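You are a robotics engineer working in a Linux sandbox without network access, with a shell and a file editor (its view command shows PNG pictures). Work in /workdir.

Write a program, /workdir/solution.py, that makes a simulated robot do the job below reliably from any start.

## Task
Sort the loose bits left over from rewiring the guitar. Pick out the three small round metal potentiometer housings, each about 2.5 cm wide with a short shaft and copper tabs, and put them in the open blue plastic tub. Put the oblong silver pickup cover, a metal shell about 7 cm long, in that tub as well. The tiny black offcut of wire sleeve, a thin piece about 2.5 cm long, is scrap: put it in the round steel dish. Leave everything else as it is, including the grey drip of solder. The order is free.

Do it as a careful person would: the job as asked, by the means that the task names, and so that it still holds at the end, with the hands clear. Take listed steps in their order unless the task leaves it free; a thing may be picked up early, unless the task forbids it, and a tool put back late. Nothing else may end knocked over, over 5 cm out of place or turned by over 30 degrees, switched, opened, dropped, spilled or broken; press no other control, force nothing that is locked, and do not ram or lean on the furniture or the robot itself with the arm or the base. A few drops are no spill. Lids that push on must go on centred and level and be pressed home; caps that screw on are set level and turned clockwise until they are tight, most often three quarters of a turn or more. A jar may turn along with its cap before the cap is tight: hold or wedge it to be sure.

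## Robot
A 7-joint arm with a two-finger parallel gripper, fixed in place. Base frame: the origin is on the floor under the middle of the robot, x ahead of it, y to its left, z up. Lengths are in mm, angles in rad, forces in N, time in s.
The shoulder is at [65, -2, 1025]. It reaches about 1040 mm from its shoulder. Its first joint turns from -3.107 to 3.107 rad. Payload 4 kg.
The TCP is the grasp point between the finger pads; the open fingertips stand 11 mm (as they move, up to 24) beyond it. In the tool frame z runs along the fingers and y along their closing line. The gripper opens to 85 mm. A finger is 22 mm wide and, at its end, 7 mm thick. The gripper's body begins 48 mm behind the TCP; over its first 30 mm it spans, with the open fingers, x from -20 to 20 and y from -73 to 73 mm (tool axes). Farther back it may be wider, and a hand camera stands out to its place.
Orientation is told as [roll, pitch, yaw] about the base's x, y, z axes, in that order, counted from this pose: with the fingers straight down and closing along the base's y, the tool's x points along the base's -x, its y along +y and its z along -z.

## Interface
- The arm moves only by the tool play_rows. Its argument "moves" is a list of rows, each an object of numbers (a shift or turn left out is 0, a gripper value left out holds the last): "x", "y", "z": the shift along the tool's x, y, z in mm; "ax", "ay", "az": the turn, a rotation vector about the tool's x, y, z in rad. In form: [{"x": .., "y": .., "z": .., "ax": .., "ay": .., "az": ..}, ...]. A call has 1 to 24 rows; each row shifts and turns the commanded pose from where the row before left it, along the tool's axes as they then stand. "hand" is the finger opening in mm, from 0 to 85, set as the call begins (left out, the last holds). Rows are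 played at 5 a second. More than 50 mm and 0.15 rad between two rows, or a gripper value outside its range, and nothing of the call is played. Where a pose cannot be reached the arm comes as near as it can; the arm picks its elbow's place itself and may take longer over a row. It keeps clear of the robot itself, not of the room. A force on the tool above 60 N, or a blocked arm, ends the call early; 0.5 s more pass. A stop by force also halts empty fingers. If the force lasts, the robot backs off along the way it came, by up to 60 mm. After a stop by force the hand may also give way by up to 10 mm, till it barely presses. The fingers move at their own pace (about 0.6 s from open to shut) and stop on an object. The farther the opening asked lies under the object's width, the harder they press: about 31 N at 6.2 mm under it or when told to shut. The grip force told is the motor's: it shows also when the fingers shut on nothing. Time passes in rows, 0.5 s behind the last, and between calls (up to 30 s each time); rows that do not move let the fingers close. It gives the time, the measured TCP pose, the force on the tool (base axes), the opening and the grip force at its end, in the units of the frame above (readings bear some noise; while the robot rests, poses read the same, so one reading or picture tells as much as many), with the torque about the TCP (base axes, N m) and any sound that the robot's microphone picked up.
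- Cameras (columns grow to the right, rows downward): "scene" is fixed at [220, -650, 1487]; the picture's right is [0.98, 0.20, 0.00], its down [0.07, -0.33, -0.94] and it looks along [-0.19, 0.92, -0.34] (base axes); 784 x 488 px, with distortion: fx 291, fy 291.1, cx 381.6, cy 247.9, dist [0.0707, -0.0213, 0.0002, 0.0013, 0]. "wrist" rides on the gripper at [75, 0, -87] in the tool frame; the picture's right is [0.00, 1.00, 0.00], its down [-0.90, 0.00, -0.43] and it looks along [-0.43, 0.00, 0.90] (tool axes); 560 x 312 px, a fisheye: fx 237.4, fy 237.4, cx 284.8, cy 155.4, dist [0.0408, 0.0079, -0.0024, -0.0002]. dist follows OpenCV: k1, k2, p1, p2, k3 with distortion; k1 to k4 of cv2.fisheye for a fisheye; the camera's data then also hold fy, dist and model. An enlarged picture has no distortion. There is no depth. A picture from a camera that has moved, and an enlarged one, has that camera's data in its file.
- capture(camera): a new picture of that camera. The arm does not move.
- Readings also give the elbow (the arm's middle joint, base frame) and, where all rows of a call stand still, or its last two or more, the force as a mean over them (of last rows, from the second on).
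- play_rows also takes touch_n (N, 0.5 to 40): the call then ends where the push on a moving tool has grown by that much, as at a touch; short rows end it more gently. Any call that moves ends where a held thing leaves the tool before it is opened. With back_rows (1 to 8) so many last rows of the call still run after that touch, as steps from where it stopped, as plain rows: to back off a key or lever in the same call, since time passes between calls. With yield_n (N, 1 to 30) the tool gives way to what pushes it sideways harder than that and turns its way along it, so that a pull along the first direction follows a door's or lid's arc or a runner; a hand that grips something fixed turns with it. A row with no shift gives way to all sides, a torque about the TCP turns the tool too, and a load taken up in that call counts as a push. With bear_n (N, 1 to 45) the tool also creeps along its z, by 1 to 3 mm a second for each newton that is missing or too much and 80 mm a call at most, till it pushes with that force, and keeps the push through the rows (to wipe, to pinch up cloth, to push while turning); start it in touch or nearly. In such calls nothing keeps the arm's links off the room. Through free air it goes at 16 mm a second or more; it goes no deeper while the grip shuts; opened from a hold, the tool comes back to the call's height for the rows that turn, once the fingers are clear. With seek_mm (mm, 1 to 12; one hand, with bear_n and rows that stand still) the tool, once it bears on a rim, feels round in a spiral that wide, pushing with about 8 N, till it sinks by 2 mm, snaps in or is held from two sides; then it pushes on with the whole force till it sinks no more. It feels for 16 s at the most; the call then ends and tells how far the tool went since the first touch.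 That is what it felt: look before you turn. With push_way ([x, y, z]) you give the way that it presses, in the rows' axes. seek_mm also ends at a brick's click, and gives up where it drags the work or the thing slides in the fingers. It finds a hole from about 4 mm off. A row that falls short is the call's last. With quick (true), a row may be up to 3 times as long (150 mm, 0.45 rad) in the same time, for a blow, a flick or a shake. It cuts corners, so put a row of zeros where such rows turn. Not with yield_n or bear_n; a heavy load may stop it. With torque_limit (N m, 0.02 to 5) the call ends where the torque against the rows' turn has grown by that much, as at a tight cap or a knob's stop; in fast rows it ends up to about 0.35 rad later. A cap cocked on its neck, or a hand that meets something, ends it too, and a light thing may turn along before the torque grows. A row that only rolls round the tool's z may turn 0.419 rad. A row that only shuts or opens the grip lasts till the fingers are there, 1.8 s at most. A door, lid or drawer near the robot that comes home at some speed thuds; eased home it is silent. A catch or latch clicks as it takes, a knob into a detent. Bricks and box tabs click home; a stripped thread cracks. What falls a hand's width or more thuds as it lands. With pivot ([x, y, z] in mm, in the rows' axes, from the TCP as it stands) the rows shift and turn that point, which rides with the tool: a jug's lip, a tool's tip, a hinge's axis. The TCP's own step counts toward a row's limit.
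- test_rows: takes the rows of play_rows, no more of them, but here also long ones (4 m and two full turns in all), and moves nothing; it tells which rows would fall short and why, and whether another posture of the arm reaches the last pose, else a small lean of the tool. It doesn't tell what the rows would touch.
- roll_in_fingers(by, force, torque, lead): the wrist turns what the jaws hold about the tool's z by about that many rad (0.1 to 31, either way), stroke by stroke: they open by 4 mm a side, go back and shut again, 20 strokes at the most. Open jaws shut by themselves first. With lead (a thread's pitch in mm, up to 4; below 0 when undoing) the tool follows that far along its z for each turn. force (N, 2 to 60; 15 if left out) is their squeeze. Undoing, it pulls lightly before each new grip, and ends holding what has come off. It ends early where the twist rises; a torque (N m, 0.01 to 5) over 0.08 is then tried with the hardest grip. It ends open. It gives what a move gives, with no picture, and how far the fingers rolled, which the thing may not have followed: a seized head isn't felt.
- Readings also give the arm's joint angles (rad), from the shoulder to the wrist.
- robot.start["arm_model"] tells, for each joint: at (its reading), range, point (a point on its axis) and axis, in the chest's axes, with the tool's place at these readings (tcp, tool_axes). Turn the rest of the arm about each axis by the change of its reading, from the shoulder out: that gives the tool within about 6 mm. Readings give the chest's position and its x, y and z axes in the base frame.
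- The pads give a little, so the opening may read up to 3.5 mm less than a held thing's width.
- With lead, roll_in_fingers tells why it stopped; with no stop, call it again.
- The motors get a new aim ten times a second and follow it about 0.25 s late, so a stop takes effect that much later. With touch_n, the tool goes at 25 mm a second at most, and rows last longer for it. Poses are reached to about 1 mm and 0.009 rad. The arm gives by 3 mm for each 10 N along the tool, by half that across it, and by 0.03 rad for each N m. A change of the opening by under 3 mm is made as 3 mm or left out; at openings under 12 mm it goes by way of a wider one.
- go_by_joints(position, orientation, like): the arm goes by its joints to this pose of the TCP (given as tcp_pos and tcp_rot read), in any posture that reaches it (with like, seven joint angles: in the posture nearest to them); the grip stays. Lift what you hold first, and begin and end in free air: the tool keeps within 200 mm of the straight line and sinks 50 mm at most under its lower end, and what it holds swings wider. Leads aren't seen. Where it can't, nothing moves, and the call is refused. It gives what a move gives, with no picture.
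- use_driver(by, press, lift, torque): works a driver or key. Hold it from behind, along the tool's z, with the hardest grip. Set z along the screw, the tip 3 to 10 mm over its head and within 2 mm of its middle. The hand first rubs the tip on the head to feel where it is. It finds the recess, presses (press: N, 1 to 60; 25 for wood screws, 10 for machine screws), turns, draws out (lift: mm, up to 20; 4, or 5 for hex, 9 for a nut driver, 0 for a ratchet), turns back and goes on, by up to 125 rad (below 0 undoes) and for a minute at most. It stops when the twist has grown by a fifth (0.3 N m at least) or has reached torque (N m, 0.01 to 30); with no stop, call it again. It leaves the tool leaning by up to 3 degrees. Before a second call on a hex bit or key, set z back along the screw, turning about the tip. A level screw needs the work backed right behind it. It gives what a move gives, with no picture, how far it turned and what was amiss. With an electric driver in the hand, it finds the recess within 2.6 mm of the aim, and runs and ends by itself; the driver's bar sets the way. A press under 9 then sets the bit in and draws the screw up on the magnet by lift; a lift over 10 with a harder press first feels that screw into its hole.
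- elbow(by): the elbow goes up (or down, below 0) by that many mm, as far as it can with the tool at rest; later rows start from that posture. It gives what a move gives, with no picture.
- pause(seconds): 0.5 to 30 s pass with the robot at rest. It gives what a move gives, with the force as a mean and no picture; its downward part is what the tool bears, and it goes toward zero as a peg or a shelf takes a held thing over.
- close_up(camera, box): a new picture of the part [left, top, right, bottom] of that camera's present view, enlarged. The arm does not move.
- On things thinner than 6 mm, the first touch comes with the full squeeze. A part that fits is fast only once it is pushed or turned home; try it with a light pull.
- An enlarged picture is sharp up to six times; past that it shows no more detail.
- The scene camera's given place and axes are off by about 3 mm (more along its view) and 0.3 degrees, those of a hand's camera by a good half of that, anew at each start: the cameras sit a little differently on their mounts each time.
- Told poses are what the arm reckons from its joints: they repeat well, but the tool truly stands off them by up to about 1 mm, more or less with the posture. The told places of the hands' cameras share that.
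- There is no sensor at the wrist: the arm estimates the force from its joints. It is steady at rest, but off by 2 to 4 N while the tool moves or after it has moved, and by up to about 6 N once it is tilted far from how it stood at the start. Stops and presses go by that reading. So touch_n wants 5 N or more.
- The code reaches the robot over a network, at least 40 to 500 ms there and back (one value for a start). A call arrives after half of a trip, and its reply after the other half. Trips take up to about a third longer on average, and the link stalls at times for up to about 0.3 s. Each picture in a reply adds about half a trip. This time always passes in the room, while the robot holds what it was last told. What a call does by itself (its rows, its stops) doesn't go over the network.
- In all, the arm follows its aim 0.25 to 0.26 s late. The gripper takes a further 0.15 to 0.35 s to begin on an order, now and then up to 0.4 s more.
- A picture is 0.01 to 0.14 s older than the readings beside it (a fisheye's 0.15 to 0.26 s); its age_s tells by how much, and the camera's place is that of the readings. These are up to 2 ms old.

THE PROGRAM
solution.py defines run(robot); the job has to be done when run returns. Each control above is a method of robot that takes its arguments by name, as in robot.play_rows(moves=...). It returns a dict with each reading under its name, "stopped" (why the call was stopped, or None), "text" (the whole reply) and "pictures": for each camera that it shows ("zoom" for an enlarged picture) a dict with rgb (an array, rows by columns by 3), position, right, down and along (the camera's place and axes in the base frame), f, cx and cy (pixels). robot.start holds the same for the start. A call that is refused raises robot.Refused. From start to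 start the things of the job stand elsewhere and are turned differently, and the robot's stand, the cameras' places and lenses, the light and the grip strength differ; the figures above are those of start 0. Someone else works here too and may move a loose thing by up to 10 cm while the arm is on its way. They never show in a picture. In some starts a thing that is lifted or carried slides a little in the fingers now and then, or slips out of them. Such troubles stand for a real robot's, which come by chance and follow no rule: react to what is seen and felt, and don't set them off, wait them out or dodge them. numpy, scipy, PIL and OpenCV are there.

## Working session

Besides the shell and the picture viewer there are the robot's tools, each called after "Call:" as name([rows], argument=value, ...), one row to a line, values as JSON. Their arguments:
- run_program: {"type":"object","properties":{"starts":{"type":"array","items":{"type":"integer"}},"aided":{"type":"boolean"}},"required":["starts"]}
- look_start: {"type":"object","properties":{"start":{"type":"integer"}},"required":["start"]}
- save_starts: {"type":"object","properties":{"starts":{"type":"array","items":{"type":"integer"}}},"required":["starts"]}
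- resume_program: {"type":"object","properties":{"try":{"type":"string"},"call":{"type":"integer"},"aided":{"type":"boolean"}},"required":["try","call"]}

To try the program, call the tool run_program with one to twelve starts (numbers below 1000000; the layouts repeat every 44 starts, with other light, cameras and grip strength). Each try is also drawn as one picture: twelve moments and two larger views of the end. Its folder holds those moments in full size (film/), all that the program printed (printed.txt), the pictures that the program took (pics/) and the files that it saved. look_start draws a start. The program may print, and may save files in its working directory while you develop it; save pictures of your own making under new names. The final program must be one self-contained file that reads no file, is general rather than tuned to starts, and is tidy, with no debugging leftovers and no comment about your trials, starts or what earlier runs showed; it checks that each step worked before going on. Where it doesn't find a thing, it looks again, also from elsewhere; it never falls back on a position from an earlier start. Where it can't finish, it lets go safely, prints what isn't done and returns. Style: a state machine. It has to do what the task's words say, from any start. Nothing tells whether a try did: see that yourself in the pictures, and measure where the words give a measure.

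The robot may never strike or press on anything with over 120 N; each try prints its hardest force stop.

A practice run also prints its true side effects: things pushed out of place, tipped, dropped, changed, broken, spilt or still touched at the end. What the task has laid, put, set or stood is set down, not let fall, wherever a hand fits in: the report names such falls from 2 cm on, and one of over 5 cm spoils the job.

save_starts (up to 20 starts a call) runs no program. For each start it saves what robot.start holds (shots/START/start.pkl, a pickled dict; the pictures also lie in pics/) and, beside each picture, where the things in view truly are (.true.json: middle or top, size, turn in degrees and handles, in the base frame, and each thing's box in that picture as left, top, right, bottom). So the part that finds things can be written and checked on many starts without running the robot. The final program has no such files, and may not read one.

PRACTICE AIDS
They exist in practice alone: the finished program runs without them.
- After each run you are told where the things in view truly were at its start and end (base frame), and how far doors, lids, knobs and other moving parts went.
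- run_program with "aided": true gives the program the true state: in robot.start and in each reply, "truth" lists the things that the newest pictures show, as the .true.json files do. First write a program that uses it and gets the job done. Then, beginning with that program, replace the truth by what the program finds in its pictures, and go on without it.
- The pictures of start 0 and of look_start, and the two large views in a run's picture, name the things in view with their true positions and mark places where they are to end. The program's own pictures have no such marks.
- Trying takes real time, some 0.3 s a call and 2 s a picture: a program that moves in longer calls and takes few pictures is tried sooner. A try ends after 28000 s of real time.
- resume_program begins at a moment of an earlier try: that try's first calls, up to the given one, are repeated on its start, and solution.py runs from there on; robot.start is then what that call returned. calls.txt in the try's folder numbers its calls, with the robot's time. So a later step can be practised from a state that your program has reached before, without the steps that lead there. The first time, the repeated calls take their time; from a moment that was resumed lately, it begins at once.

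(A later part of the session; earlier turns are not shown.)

```bash
cd /workdir && ls && wc -l parts/* && cat chk.sh && cat fakedrop.txt && cp v029.py solution.py
```

```text
built.py
built_prev.py
chk.sh
dev.py
e1.py
e2.py
e3.py
e4.py
e5.py
e6.py
ed.py
fake.txt
fakedrop.txt
hand.py
m1.png
m2.png
mkfinal.py
parts
parts_v1
pics
probe_lib.py
runs
seg0.py
shots
solution.py
start0
stubA.py
stubC.py
stubD.py
t1.py
t10.py
t11.py
t12.py
t13.py
t14.py
t15.py
t16.py
t2.py
t3.py
t4.py
t5.py
t6.py
t7.py
t8.py
t9.py
tab.py
v014.py
v029.py
  146 parts/10_head.py
  102 parts/20_view.py
  331 parts/30_find.py
  164 parts/40_arm.py
  264 parts/50_plan.py
  394 parts/60_job.py
   24 parts/90_debug.py
 1425 total
#!/bin/bash
# usage: chk.sh RUN
for d in /workdir/runs/$1_start*; do echo "== $(basename $d) grasp: $(grep 'grasp cost' $d/log.txt | awk '{printf "%s ",$3}') down: $(grep -A2 '== set_down' $d/log.txt | grep '^touch' | tr -d '[]' | awk '{printf "%s ",$4}')"; grep -E 'STOP|NO TOUCH|FAILED|SLIP|NO PATH|== search|== put_back' $d/log.txt | cut -c1-${2:-170}; grep contents $d/log.txt | tail -2 | head -1; done


DROPS = [5]
plain_carry, plain_init = Job.carry, Job.__init__


def init(self, robot):
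    plain_init(self, robot)
    self.rng = np.random.default_rng(int(abs(robot.start["tcp_pos"][0]) * 10))
    self.tries[POT] = self.tries[COVER] = 99
    self.tries[OFFCUT] = -10


def carry(self):
    arm = self.arm
    if arm.load and DROPS[0] > 0 and not arm.lost_load:
        DROPS[0] -= 1
        fs, d = self.first_sight, self.vessels["dish"].xy
        rel = fs.grid.xy - d
        cand = fs.grid.xy[(fs.black > 1) & (fs.black < 8) & (rel[..., 0] > 150) & (rel[..., 0] < 270) & (rel[..., 1] > -200) & (rel[..., 1] < -70)]
        xy = cand[self.rng.integers(len(cand))] + self.rng.normal(0, 2, 2)
        pose = arm.pose.copy()
        pose[:2] += xy - to_base(pose, arm.load.points).mean(0)[:2]
        pose[2] = self.level + 75
        self.go([pose])
        arm.set_fingers(20)
        arm.set_fingers(0)
        log("DROP", xy.round())
        return self.recover
    return plain_carry(self)


Job.carry, Job.__init__ = carry, init
```

```bash
cd /workdir && cat parts/10_head.py parts/20_view.py
```

```text
"""Sorts the loose bits on the bench: three pots and the pickup cover go in the
blue tub, the sleeve offcut goes in the steel dish.

Lengths are in mm, angles in rad. All seeing is done with the wrist camera:
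whatever does not have the colour of the bench's cloth is a thing.
"""
from dataclasses import dataclass, field
from itertools import pairwise, product, starmap

import cv2
import numpy as np
from scipy import ndimage
from scipy.spatial import cKDTree
from scipy.spatial.transform import Rotation


@dataclass(frozen=True)
class Kind:
    name: str
    count: int
    home: str
    length: float
    width: float
    top: float      # height of the face that shows from above
    area: float     # as seen from above


POT = Kind("potentiometer housing", 3, "tub", 23.5, 23.5, 10, 450)
COVER = Kind("pickup cover", 1, "tub", 66, 29, 14, 1800)
OFFCUT = Kind("sleeve offcut", 1, "dish", 22, 4, 2, 85)
KINDS = (COVER, POT, OFFCUT)

UP = np.array([0.0, 0.0, 1.0])
TOOL_DOWN = np.diag([-1.0, 1.0, -1.0])
CAMERA_TILT = 0.445


def heading(angle):
    return np.array([np.cos(angle), np.sin(angle)])


def level_axes(angle):
    return np.array([heading(angle), heading(angle + np.pi / 2)])


def bearing(vector):
    return float(np.arctan2(vector[1], vector[0]))


def wrap(angle, period=2 * np.pi):
    return (angle + period / 2) % period - period / 2


def disc(diameter):
    size = int(round(diameter)) | 1
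    return cv2.getStructuringElement(cv2.MORPH_ELLIPSE, (size, size))


# ---------------------------------------------------------------- the hand
#
# A pose is six numbers: the TCP's place, the hand's yaw (not wrapped, so that it tells how
# the wrist is wound) and its lean, the level vector by which the fingers point off plumb.

def pose_of(place, yaw, lean=(0, 0)):
    return np.array([*place, yaw, *lean], float)


def axes_of(poses):
    poses = np.asarray(poses)
    zero = np.zeros(poses.shape[:-1])
    lean = Rotation.from_rotvec(np.stack([poses[..., 5], -poses[..., 4], zero], -1))
    yaw = Rotation.from_rotvec(np.stack([zero, zero, poses[..., 3]], -1))
    return (lean * yaw).as_matrix() @ TOOL_DOWN


def to_base(poses, points):
    """Points of the tool frame in the base frame, for one pose or for each of many."""
    return np.asarray(poses)[..., None, :3] + points @ np.swapaxes(axes_of(poses), -1, -2)


def drawn_back(poses, distance):
    moved = np.array(poses, float)
    moved[..., :3] -= distance * axes_of(poses)[..., 2]
    return moved


def shifted(pose, shift):
    return pose + np.array([*shift, 0, 0, 0])


def interpolate(waypoints, step, turn=0.14):
    """Poses along straight legs, no farther apart than `step` and `turn`."""
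    poses = [waypoints[0]]
    for a, b in pairwise(waypoints):
        change = b - a
        parts = max(np.linalg.norm(change[:3]) / step, (abs(change[3]) + np.linalg.norm(change[4:])) / turn)
        poses += list(np.linspace(a, b, int(np.ceil(parts)) + 1)[1:])
    return np.array(poses)


def tip_reach(opening):
    """How far the fingertips stand beyond the TCP; they swing on an arc."""
    sine = 0.644 - (85 - opening) / 114.3
    return 11 + 57.15 * (np.sqrt(1 - sine ** 2) - 0.765)


def finger_parts(opening):
    """The parts of both fingers, each as (half width in x, four corners in y and z)."""
    h, e = opening / 2, tip_reach(opening)
    joint = -66 - 0.3 * opening
    one = [(11, [(h, e), (h + 7, e), (h + 7, e - 40), (h, e - 40)]),
           (10, [(h + 7, e - 5), (h + 15, e - 6), (h + 15, e - 40), (h + 7, e - 40)]),
           (14, [(h + 15, e - 39), (h + 33, e - 46), (h + 33, e - 58), (h + 15, e - 58)]),
           (18, [(h + 33, e - 48), (70, joint), (52, joint - 8), (h + 18, e - 56)]),
           (19, [(h, e - 42), (h + 15, e - 42), (22, -80), (5, -80)])]
    return [(half, np.array(corners, float) * [side, 1]) for half, corners in one for side in (-1, 1)]


def part_points(half, corners, spacing):
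    """Points that fill a part given as by finger_parts."""
    def steps(length):
        return np.linspace(0, 1, int(np.ceil(length / spacing)) + 1)
    a, b, c, d = corners
    x, s, t = (g.reshape(-1, 1) for g in np.meshgrid(
        steps(2 * half), steps(np.linalg.norm(b - a)), steps(np.linalg.norm(d - a))))
    return np.hstack([(2 * x - 1) * half, (a + (b - a) * s) * (1 - t) + (d + (c - d) * s) * t])


PALM = (20, np.array([(-20, -48), (20, -48), (43, -85), (-43, -85)], float))


def box_points(low, high, spacing):
    axes = [np.linspace(a, b, int(np.ceil((b - a) / spacing)) + 1) for a, b in zip(low, high)]
    return np.stack(np.meshgrid(*axes), -1).reshape(-1, 3)


def hand_points(opening, spacing=14):
    """The shape of fingers, palm, cameras and wrist as points in the tool frame."""
    points = [part_points(*part, spacing) for part in finger_parts(opening) + [PALM]]
    for low, high in (((50, -14, -125), (97, 14, -86)), ((36, -51, -165), (78, 51, -143)),
                      ((-55, -18, -124), (-31, 18, -85))):
        points.append(box_points(low, high, 2 * spacing))
    ring = [(*(42 * heading(a)), z) for a in np.arange(8) * np.pi / 4 for z in range(-350, -90, 25)]
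    return np.vstack(points + [ring])


# ---------------------------------------------------------------- pictures

class Grid:
    """A square patch of a level plane; rows run along y, columns along x."""

    def __init__(self, middle, half, cell):
        self.cell = cell
        self.origin = np.asarray(middle, float) - half
        self.size = int(2 * half / cell) + 1
        steps = np.arange(self.size) * cell
        self.xy = np.stack(np.meshgrid(steps, steps), -1) + self.origin

    def place(self, pixel):
        return self.origin + np.asarray(pixel, float) * self.cell

    def read(self, layer, xy):
        index = np.clip(np.rint((xy - self.origin) / self.cell).astype(int), 0, self.size - 1)
        return layer[index[..., 1], index[..., 0]]


def project(camera, points):
    """The pixels of points in the base frame; far off the picture for those behind the lens."""
    axes = np.array([camera["right"], camera["down"], camera["along"]], float)
    local = (np.asarray(points, float) - camera["position"]) @ axes.T
    side, depth = local[..., :2], local[..., 2:]
    if camera.get("model") == "fisheye":
        radius = np.maximum(np.linalg.norm(side, axis=-1, keepdims=True), 1e-9)
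        angle = np.arctan2(radius, depth)
        scale = angle * np.polyval([*camera["dist"][::-1], 1], angle ** 2) / radius
    else:
        scale = 1 / np.maximum(depth, 1e-3)
    pixels = side * scale * camera["f"] + [camera["cx"], camera["cy"]]
    return np.where(depth > 5, pixels, -1e5).astype(np.float32)


class View:
    """A wrist picture, with its colours told relative to those of the cloth."""

    def __init__(self, picture, pose, opening, cloth=None, load=None):
        self.picture = picture
        self.eye = np.asarray(picture["position"], float)
        rgb = cv2.GaussianBlur(picture["rgb"].astype(np.float32), (0, 0), 0.8)
        red, green, blue = np.log(rgb + 6).transpose(2, 0, 1)
        warm, tint, light = red - blue, green - (red + blue) / 2, np.log(rgb.mean(2) + 6)
        self.valid = self._free_of_hand(pose, opening, load)
        self.cloth = cloth if cloth is not None else self._commonest(warm[self.valid & (light > 4)])
        plain = self.valid & (abs(warm - self.cloth) < 0.08) & (light > 3.7)
        if plain.mean() < 0.02:
            plain = self.valid
        else:
            self.cloth = float(np.median(warm[plain]))
        self.warm = warm - self.cloth
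        self.tint = tint - np.median(tint[plain])
        self.light = light - self._local_mean(light, plain)
        self.black = -self.light - 1.5 * np.minimum(self.warm, 0)      # dark, or grey where it shines
        # 0 on the cloth, over 1 on a thing
        self.odd = np.maximum.reduce([-self.warm / 0.14, self.warm / 0.4, abs(self.tint) / 0.09,
                                      -self.light / 0.55, self.light / 0.5]).astype(np.float32)

    @staticmethod
    def _commonest(values):
        counts, edges = np.histogram(values, np.arange(-0.3, 1.0, 0.01))
        return float(edges[np.argmax(ndimage.gaussian_filter1d(counts.astype(float), 2))] + 0.005)

    @staticmethod
    def _local_mean(layer, where):
        def smooth(image):
            return cv2.blur(cv2.blur(image.astype(np.float32), (41, 41)), (41, 41))
        return (smooth(layer * where) + 0.01 * np.median(layer[where])) / (smooth(where) + 0.01)

    def _free_of_hand(self, pose, opening, load):
        rows, columns = self.picture["rgb"].shape[:2]
        hidden = np.zeros((rows, columns), np.uint8)
        parts = [part_points(*part, 10) for part in finger_parts(opening) + [PALM]]
        for points in parts + ([load.points] if load else []):
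            pixels = self.project(to_base(pose, points))
            pixels = np.clip(pixels[pixels[:, 0] > -1e4], -4000, 4000).astype(np.int32)
            if len(pixels) > 2:
                cv2.fillConvexPoly(hidden, cv2.convexHull(pixels), 1)
        hidden = cv2.dilate(hidden, disc(self.picture["f"] * 0.04))
        if self.picture.get("model") == "fisheye":
            v, u = np.ogrid[:rows, :columns]
            hidden[np.hypot(u - self.picture["cx"], v - self.picture["cy"]) > 1.1 * self.picture["f"]] = 1
        return hidden == 0

    def project(self, points):
        return project(self.picture, points)

    def lay(self, grid, z, *layers):
        """Layers of the picture as they lie on the plane at height z; first, where it is seen."""
        pixels = self.project(np.dstack([grid.xy, np.full(grid.xy.shape[:2], z)]))
        laid = [cv2.remap(np.float32(layer), pixels, None, cv2.INTER_LINEAR) for layer in (self.valid, *layers)]
        return [laid[0] > 0.99] + laid[1:]

    def aim(self, z):
        """Where the middle of the picture falls on the plane at height z."""
        rows, columns = self.picture["rgb"].shape[:2]
        offset = (np.array([columns, rows]) / 2 - [self.picture["cx"], self.picture["cy"]]) / self.picture["f"]
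        ray = np.array([*offset, 1]) @ np.array([self.picture[axis] for axis in ("right", "down", "along")])
        return (self.eye + ray * (z - self.eye[2]) / ray[2])[:2]
```

```bash
cd /workdir && cat parts/30_find.py
```

```text
# ---------------------------------------------------------------- finding things

def bench_level(first, second):
    """The height of the plane on which the cloth's weave agrees in two pictures; None if there is none."""
    def agreement(z):
        grid = Grid((first.aim(z) + second.aim(z)) / 2, 180, 2)
        (seen_a, a, odd_a), (seen_b, b, odd_b) = (v.lay(grid, z, v.light, v.odd) for v in (first, second))
        both = seen_a & seen_b & (odd_a < 1) & (odd_b < 1)
        if both.sum() < 2000:
            return -1.0
        a, b = (np.clip(w - cv2.blur(w, (9, 9)), -0.1, 0.1)[both] for w in (a, b))
        return float(np.corrcoef(a, b)[0, 1])

    coarse = max(np.arange(first.eye[2] - 600, first.eye[2] - 250, 4), key=agreement)
    fine = max(np.arange(coarse - 4, coarse + 4, 0.5), key=agreement)
    return float(fine) if agreement(fine) > 0.45 else None


def blobs(mask, least, most):
    """The connected parts of a mask whose cell count is in range, as (rows, columns)."""
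    count, labels, stats, _ = cv2.connectedComponentsWithStats(mask.astype(np.uint8))
    for label in range(1, count):
        left, top, width, height, area = stats[label]
        if least <= area <= most:
            rows, columns = np.nonzero(labels[top:top + height, left:left + width] == label)
            yield rows + top, columns + left


def solid(mask, hole, neck):
    """A mask with holes of up to `hole` cells filled and parts thinner than `neck` cut off."""
    mask = mask.astype(np.uint8)
    for cells in list(blobs(mask == 0, 1, hole)):
        mask[cells] = 1
    return cv2.morphologyEx(mask, cv2.MORPH_OPEN, disc(neck), borderValue=0) > 0


def long_side(points):
    """The direction of the long side of the box round some points."""
    _, (length, width), degrees = cv2.minAreaRect(np.float32(points))
    return np.radians(degrees + 90 * (length < width))


@dataclass
class Sighting:
    kind: Kind
    xy: np.ndarray
    angle: float        # of the long side, or of a pot's tabs
    misfit: float       # under 1 for a thing that lies as it should, under 2 for a tumbled one
    view: View
    outline: np.ndarray
    confirmed: bool = False     # by a second view


def find_bits(view, kind, level, middle, half):
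    """All that looks like a bit of that kind within `half` of a point on the given level."""
    grid = Grid(middle, half, 0.5 if half <= 150 else 0.8)
    z, area = level + kind.top, grid.cell ** 2
    seen, warm, light, tint, odd, black = view.lay(grid, z, view.warm, view.light, view.tint, view.odd, view.black)
    near_unseen = cv2.dilate(np.uint8(~seen), disc(3), borderType=cv2.BORDER_CONSTANT, borderValue=1) > 0
    if kind is OFFCUT:
        masks = [seen & (black > limit) & (light < 0) for limit in (0.5, 0.75, 1.0)]
    else:
        metal = seen & (warm > -0.65) & ((warm < -0.14) | (light < -0.55) | (light > 0.5))
        masks = [solid(metal, 150 / area, neck / grid.cell) for neck in (10, 17)]
    size = kind.length * kind.width / area
    found = []
    for cells in (cells for mask in masks for cells in blobs(mask, 0.3 * size, 2 * size)):
        if near_unseen[cells].any() or abs(np.median(tint[cells])) > 0.09 or np.median(warm[cells]) < -0.65:
            continue
        points = grid.xy[cells]
        parallax = (points.mean(0) - view.eye[:2]) * kind.top / (view.eye[2] - z)
        angle = bearing(parallax) if kind is POT else long_side(points)
        # The sides that face the camera may or may not show; the far edges are the top's own.
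        errors, xy = [], np.zeros(2)
        for axis, known in ((heading(angle), kind.length), (heading(angle + np.pi / 2), kind.width)):
            along, slant = points @ axis, parallax @ axis
            excess = np.ptp(along) + grid.cell - known
            side = np.clip(excess, 0, abs(slant))
            xy += axis * ((along.min() + along.max()) / 2 + np.sign(slant) * side / 2)
            errors.append(abs(excess - side) / (2 + 0.1 * known))
        fullness = len(points) * area / max(cv2.contourArea(cv2.convexHull(np.float32(points))), 1)
        misfit = max(*errors, (1 - fullness) / 0.15)
        if misfit >= 2:
            continue
        if kind is POT:
            offsets = Grid((0, 0), 20, 1).xy
            radius = np.linalg.norm(offsets, axis=-1)
            copper = np.clip(grid.read(warm * seen, xy + offsets) - 0.08, 0, 0.2) * (radius < 20)
            angle = bearing((offsets * (copper * (radius > 12))[..., None]).sum((0, 1)))
            misfit = max(misfit, 2.5 - copper.sum())
        elif kind is COVER:
            misfit = max(misfit, -np.median(light[cells]) / 0.5)
        else:
            # Unlike a stretch of cable, the offcut has a gap beyond each end and cloth along its sides.
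            patch = Grid((0, 0), 18, 1).xy
            around = grid.read(odd, xy + patch @ level_axes(angle))
            profile = around[16:21].max(0)
            sides = around[[9, 10, 11, 12, 24, 25, 26, 27], 6:31]
            misfit = max(misfit, profile[:7].min() / 0.6, profile[-7:].min() / 0.6, np.mean(sides > 1) / 0.3)
        if misfit < 2:
            found.append(Sighting(kind, xy, angle, misfit, view, points))
    return distinct(found)


def distinct(sightings):
    """The best of the sightings at each place."""
    found = sorted(sightings, key=lambda s: s.misfit)
    return [s for i, s in enumerate(found) if all(np.linalg.norm(s.xy - t.xy) > 10 for t in found[:i])]


class FirstSight:
    """How black each spot of the bench was when it was first looked over."""

    def __init__(self, views, level):
        self.z = level + OFFCUT.top
        self.grid = Grid(np.mean([view.aim(level) for view in views], 0), 480, 1)
        black = np.max([np.where(*view.lay(self.grid, self.z, view.black), -9) for view in views], 0)
        self.black = cv2.dilate(np.where(black > -9, black, 9).astype(np.float32), disc(5))

    def new_offcuts(self, view, middle, half):
        """Thin black streaks that were not there: this tells an offcut from a cord that it has come to lie against."""
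        grid = Grid(middle, half, 0.5)
        seen, black, light = view.lay(grid, self.z, view.black, view.light)
        near_unseen = cv2.dilate(np.uint8(~seen), disc(3), borderType=cv2.BORDER_CONSTANT, borderValue=1) > 0
        new = seen & (black > np.maximum(self.grid.read(self.black, grid.xy) + 0.4, 0.8))
        new = cv2.morphologyEx(np.uint8(new), cv2.MORPH_OPEN, disc(3))
        for cells in blobs(new, 0.3 * OFFCUT.area / grid.cell ** 2, 2 * OFFCUT.area / grid.cell ** 2):
            points = grid.xy[cells]
            angle = long_side(points)
            length, width = np.ptp(points @ level_axes(angle).T, axis=0)
            if (max(0.45 * OFFCUT.length, 2 * width) < length < 1.2 * OFFCUT.length and width < 1.7 * OFFCUT.width
                    and np.median(light[cells]) < -0.3 and not near_unseen[cells].any()):
                yield Sighting(OFFCUT, points.mean(0), angle, 1.0, view, points)


def height_error(sightings, level):
    """How far over its supposed height the rays to a bit cross; 0 if they are too alike to tell."""
    places = np.array([s.xy for s in sightings])
    slopes = np.array([(s.view.eye[:2] - s.xy) / (s.view.eye[2] - level) for s in sightings])
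    places, slopes = places - places.mean(0), slopes - slopes.mean(0)
    spread = (slopes ** 2).sum()
    return float(-(places * slopes).sum() / spread) if spread > 0.012 else 0.0


@dataclass
class Vessel:
    """An open container with a rim in the form of a rounded box."""
    name: str
    length: float
    width: float
    corner: float
    height: float
    taper: float        # how far the foot stands in from the rim
    floor: float
    xy: np.ndarray = None
    angle: float = 0.0
    contents: list = field(default_factory=list)    # patches of points, one a square mm, in its own axes

    def tally(self, brought):
        """How many of the bits that were brought here the contents come to."""
        counts = {kind: 0 for kind in KINDS if kind.home == self.name}
        least = min(kind.area for kind in counts)
        for patch in self.contents:
            area = max(len(patch), least) + least / 2
            for kind in counts:
                number = min(int(area // kind.area), brought[kind] - counts[kind])
                counts[kind] += number
                area -= number * kind.area
        return counts

    def room_inside(self):
        """A map of how far each spot is from the contents."""
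        grid = Grid(self.xy, self.length, 1)
        if not self.contents:
            return grid, np.full(grid.xy.shape[:2], 99.0)
        contents = cKDTree(np.vstack(self.contents) @ level_axes(self.angle) + self.xy)
        return grid, np.minimum(contents.query(grid.xy, distance_upper_bound=20)[0], 99)

    def outline(self, angle):
        """Points all round the rim, from its middle, and their outward normals."""
        core = np.array([self.length, self.width]) / 2 - self.corner
        bends = heading(np.linspace(0, 2 * np.pi, int(self.corner * 0.8), endpoint=False) + 0.01).T
        pairs = [(np.sign(normal) * core, normal) for normal in bends]
        for normal in np.vstack([np.eye(2), -np.eye(2)]):
            run = normal[::-1] * core
            pairs += [(normal * core + share * run, normal)
                      for share in np.linspace(-1, 1, int(np.linalg.norm(run) / 4))]
        cores, normals = (np.array(column) @ level_axes(angle) for column in zip(*pairs))
        return cores + self.corner * normals, normals

    def beyond_rim(self, xy):
        """Level distance of points from the rim's outline: negative inside."""
        local = (xy - self.xy) @ level_axes(self.angle).T
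        over = abs(local) - (np.array([self.length, self.width]) / 2 - self.corner)
        return np.linalg.norm(np.maximum(over, 0), axis=-1) + np.minimum(over.max(-1), 0) - self.corner

    def clearance(self, points, level, hollow=False):
        """The distance of points from the vessel as a solid block, or else from its wall."""
        rise = points[..., 2] - level
        sideways = self.beyond_rim(points[..., :2]) + self.taper * np.clip(1 - rise / self.height, 0, 1)
        if hollow:
            sideways = abs(sideways + 2) - 2
        over = rise - self.height
        return np.where(over > 0, np.hypot(np.maximum(sideways, 0), over), np.maximum(sideways, over))


class RimFit:
    """Lays a vessel's silhouette on the edge of its colour in one picture."""

    def __init__(self, view, vessel, level, middle, half):
        self.vessel, self.eye, self.middle, self.half = vessel, view.eye[:2], middle, half
        self.grid = Grid(middle, half + vessel.length, 1)
        seen, warm, tint, odd = view.lay(self.grid, level + vessel.height, view.warm, view.tint, view.odd)
        if vessel.name == "tub":
            coloured = (warm < -0.5) & (tint < 0.12)
        else:
            coloured = (odd > 0.8) & (warm > -0.6) & (abs(tint) < 0.09)
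        self.votes = np.where(coloured, 1, -1).astype(np.int8) * seen
        self.shrink = 1 - vessel.height / (view.eye[2] - level)

    def matches(self, places, angle, depths):
        """For each place and each point of the outline: 1 with the colour inside it only, NaN if unseen."""
        points, normals = self.vessel.outline(angle)
        rim = places[..., None, :] + points
        foot = self.eye + (rim - self.vessel.taper * normals - self.eye) * self.shrink
        edge = np.where(((foot - rim) * normals).sum(-1, keepdims=True) > 0, foot, rim)
        inside, outside = (np.array([self.grid.read(self.votes, edge + side * depth * normals) for depth in depths])
                           for side in (-1, 1))
        return np.where((inside * outside).all(0), (inside - outside).mean(0) / 2, np.nan)

    def _best(self, middle, half, step, angles, depths):
        places = Grid(middle, half, step).xy.reshape(-1, 2)
        if self.vessel.length == self.vessel.width:
            angles = [0.0]
        scores = np.array([np.nan_to_num(self.matches(places, angle, depths) - 0.4).mean(1) for angle in angles])
        turn, place = np.unravel_index(np.argmax(scores), scores.shape)
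        return places[place], angles[turn]

    def refine(self, xy, angle):
        """The best fit near a guess as (score, xy, angle); None unless what shows of the rim fixes it both ways."""
        xy, angle = self._best(xy, 12, 2, angle + np.linspace(-0.15, 0.15, 7), (3, 7))
        xy, angle = self._best(xy, 3, 1, angle + np.linspace(-0.04, 0.04, 5), (1, 2, 4))
        match = self.matches(xy, angle, (3, 6))
        normals = self.vessel.outline(angle)[1][match > 0.9]
        if np.linalg.eigvalsh(normals.T @ normals)[0] < 0.09 * len(match) or np.nanmean(match) < 0.7:
            return None
        return np.nansum(match - 0.4) / len(match), xy, angle

    def search(self):
        """The best fit anywhere; None unless so much of the rim shows that it leaves no doubt."""
        fit = self.refine(*self._best(self.middle, self.half, 8, np.arange(18) * np.pi / 18, (9,)))
        return fit if fit and fit[0] > 0.26 else None

    def holds(self):
        """Whether what shows of the rim agrees with where the vessel is thought to stand."""
        match = self.matches(self.vessel.xy, self.vessel.angle, (8,))
        return np.nansum(match - 0.5) >= 0


def find_contents(view, vessel, level):
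    """What lies in a vessel: anything not blue in the tub, anything thin and dark in the dish."""
    grid = Grid(vessel.xy, vessel.length / 2 + 10, 1)
    seen, warm, light = view.lay(grid, level + vessel.floor + 8, view.warm, view.light)
    if vessel.name == "tub":
        foreign, least = warm > -0.5, 60
    else:
        foreign, least = cv2.morphologyEx(light, cv2.MORPH_BLACKHAT, disc(11)) > 0.4, 40
    foreign &= seen & (vessel.beyond_rim(grid.xy) < -vessel.taper - 4)
    foreign = cv2.morphologyEx(np.uint8(foreign), cv2.MORPH_CLOSE, disc(5))
    local = (grid.xy - vessel.xy) @ level_axes(vessel.angle).T
    return [local[cells] for cells in blobs(foreign, least, foreign.size)]


def stereo_points(first, second, level):
    """Points on the things that stand over the bench, from two pictures a step apart along x."""
    grid = Grid(second.eye[:2], 480, 1.5)
    seen, images = [], []
    for view in (first, second):
        valid, *channels = view.lay(grid, level, *view.picture["rgb"].transpose(2, 0, 1))
        seen.append(valid)
        images.append(np.uint8(255 * (np.dstack(channels) / 255) ** 0.7))
    matcher = cv2.StereoSGBM_create(minDisparity=-24, numDisparities=80, blockSize=5, P1=400, P2=2400,
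                                    disp12MaxDiff=1, uniquenessRatio=15, speckleWindowSize=150, speckleRange=1)
    shift = matcher.compute(*images) / 16
    rows, columns = np.nonzero(seen[0] & (shift > 0))
    shift = shift[rows, columns]
    good = seen[1][rows, np.maximum(columns - np.rint(shift).astype(int), 0)]
    share = shift * grid.cell / (shift * grid.cell + second.eye[0] - first.eye[0])
    on_bench = np.column_stack([grid.xy[rows, columns], np.full(len(rows), level)])
    return (on_bench + share[:, None] * (first.eye - on_bench))[good]


class Room:
    """What stands over the bench, in cells: found by stereo, cleared where bare cloth shows through."""
    CELL = 8
    LOWEST, TALLEST = 28, 250

    def __init__(self, level):
        self.level = level
        self.origin = np.array([80.0, -480.0, level])
        self.hits = np.zeros((130, 170, 50), np.int32)
        self.distance = np.full(self.hits.shape, 1000, np.float32)
        self.views = []

    def add(self, first, second):
        points = stereo_points(first, second, self.level)
        rise = points[:, 2] - self.level
        index = np.rint((points[(rise > self.LOWEST) & (rise < self.TALLEST)] - self.origin) / self.CELL).astype(int)
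        np.add.at(self.hits, tuple(index[((index >= 0) & (index < self.hits.shape)).all(1)].T), 1)
        self.views += [first, second]

    def settle(self, vessels):
        """Turns the hits into distances. The vessels are left out: their shapes are known."""
        taken = self.hits >= 6
        points = np.argwhere(taken) * self.CELL + self.origin
        denials = sum(2 * (vessel.beyond_rim(points[:, :2]) < 25) for vessel in vessels)
        for view in self.views:
            bare = cv2.erode(np.uint8(view.valid & (view.odd < 0.7)), disc(7), borderValue=0)
            denials += ndimage.map_coordinates(bare, view.project(points).T[::-1], order=0)
        taken[taken] = denials < 2
        labels, _ = ndimage.label(taken, np.ones((3, 3, 3)))
        taken &= np.bincount(labels.ravel())[labels] >= 30
        if taken.any():
            self.distance = ndimage.distance_transform_edt(~taken).astype(np.float32) * self.CELL

    def clearance(self, points):
        index = np.moveaxis((points - self.origin) / self.CELL, -1, 0)
        above = np.maximum(index[2] - self.hits.shape[2], 0) * self.CELL
        return ndimage.map_coordinates(self.distance, index, order=1, mode="nearest") + above
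```

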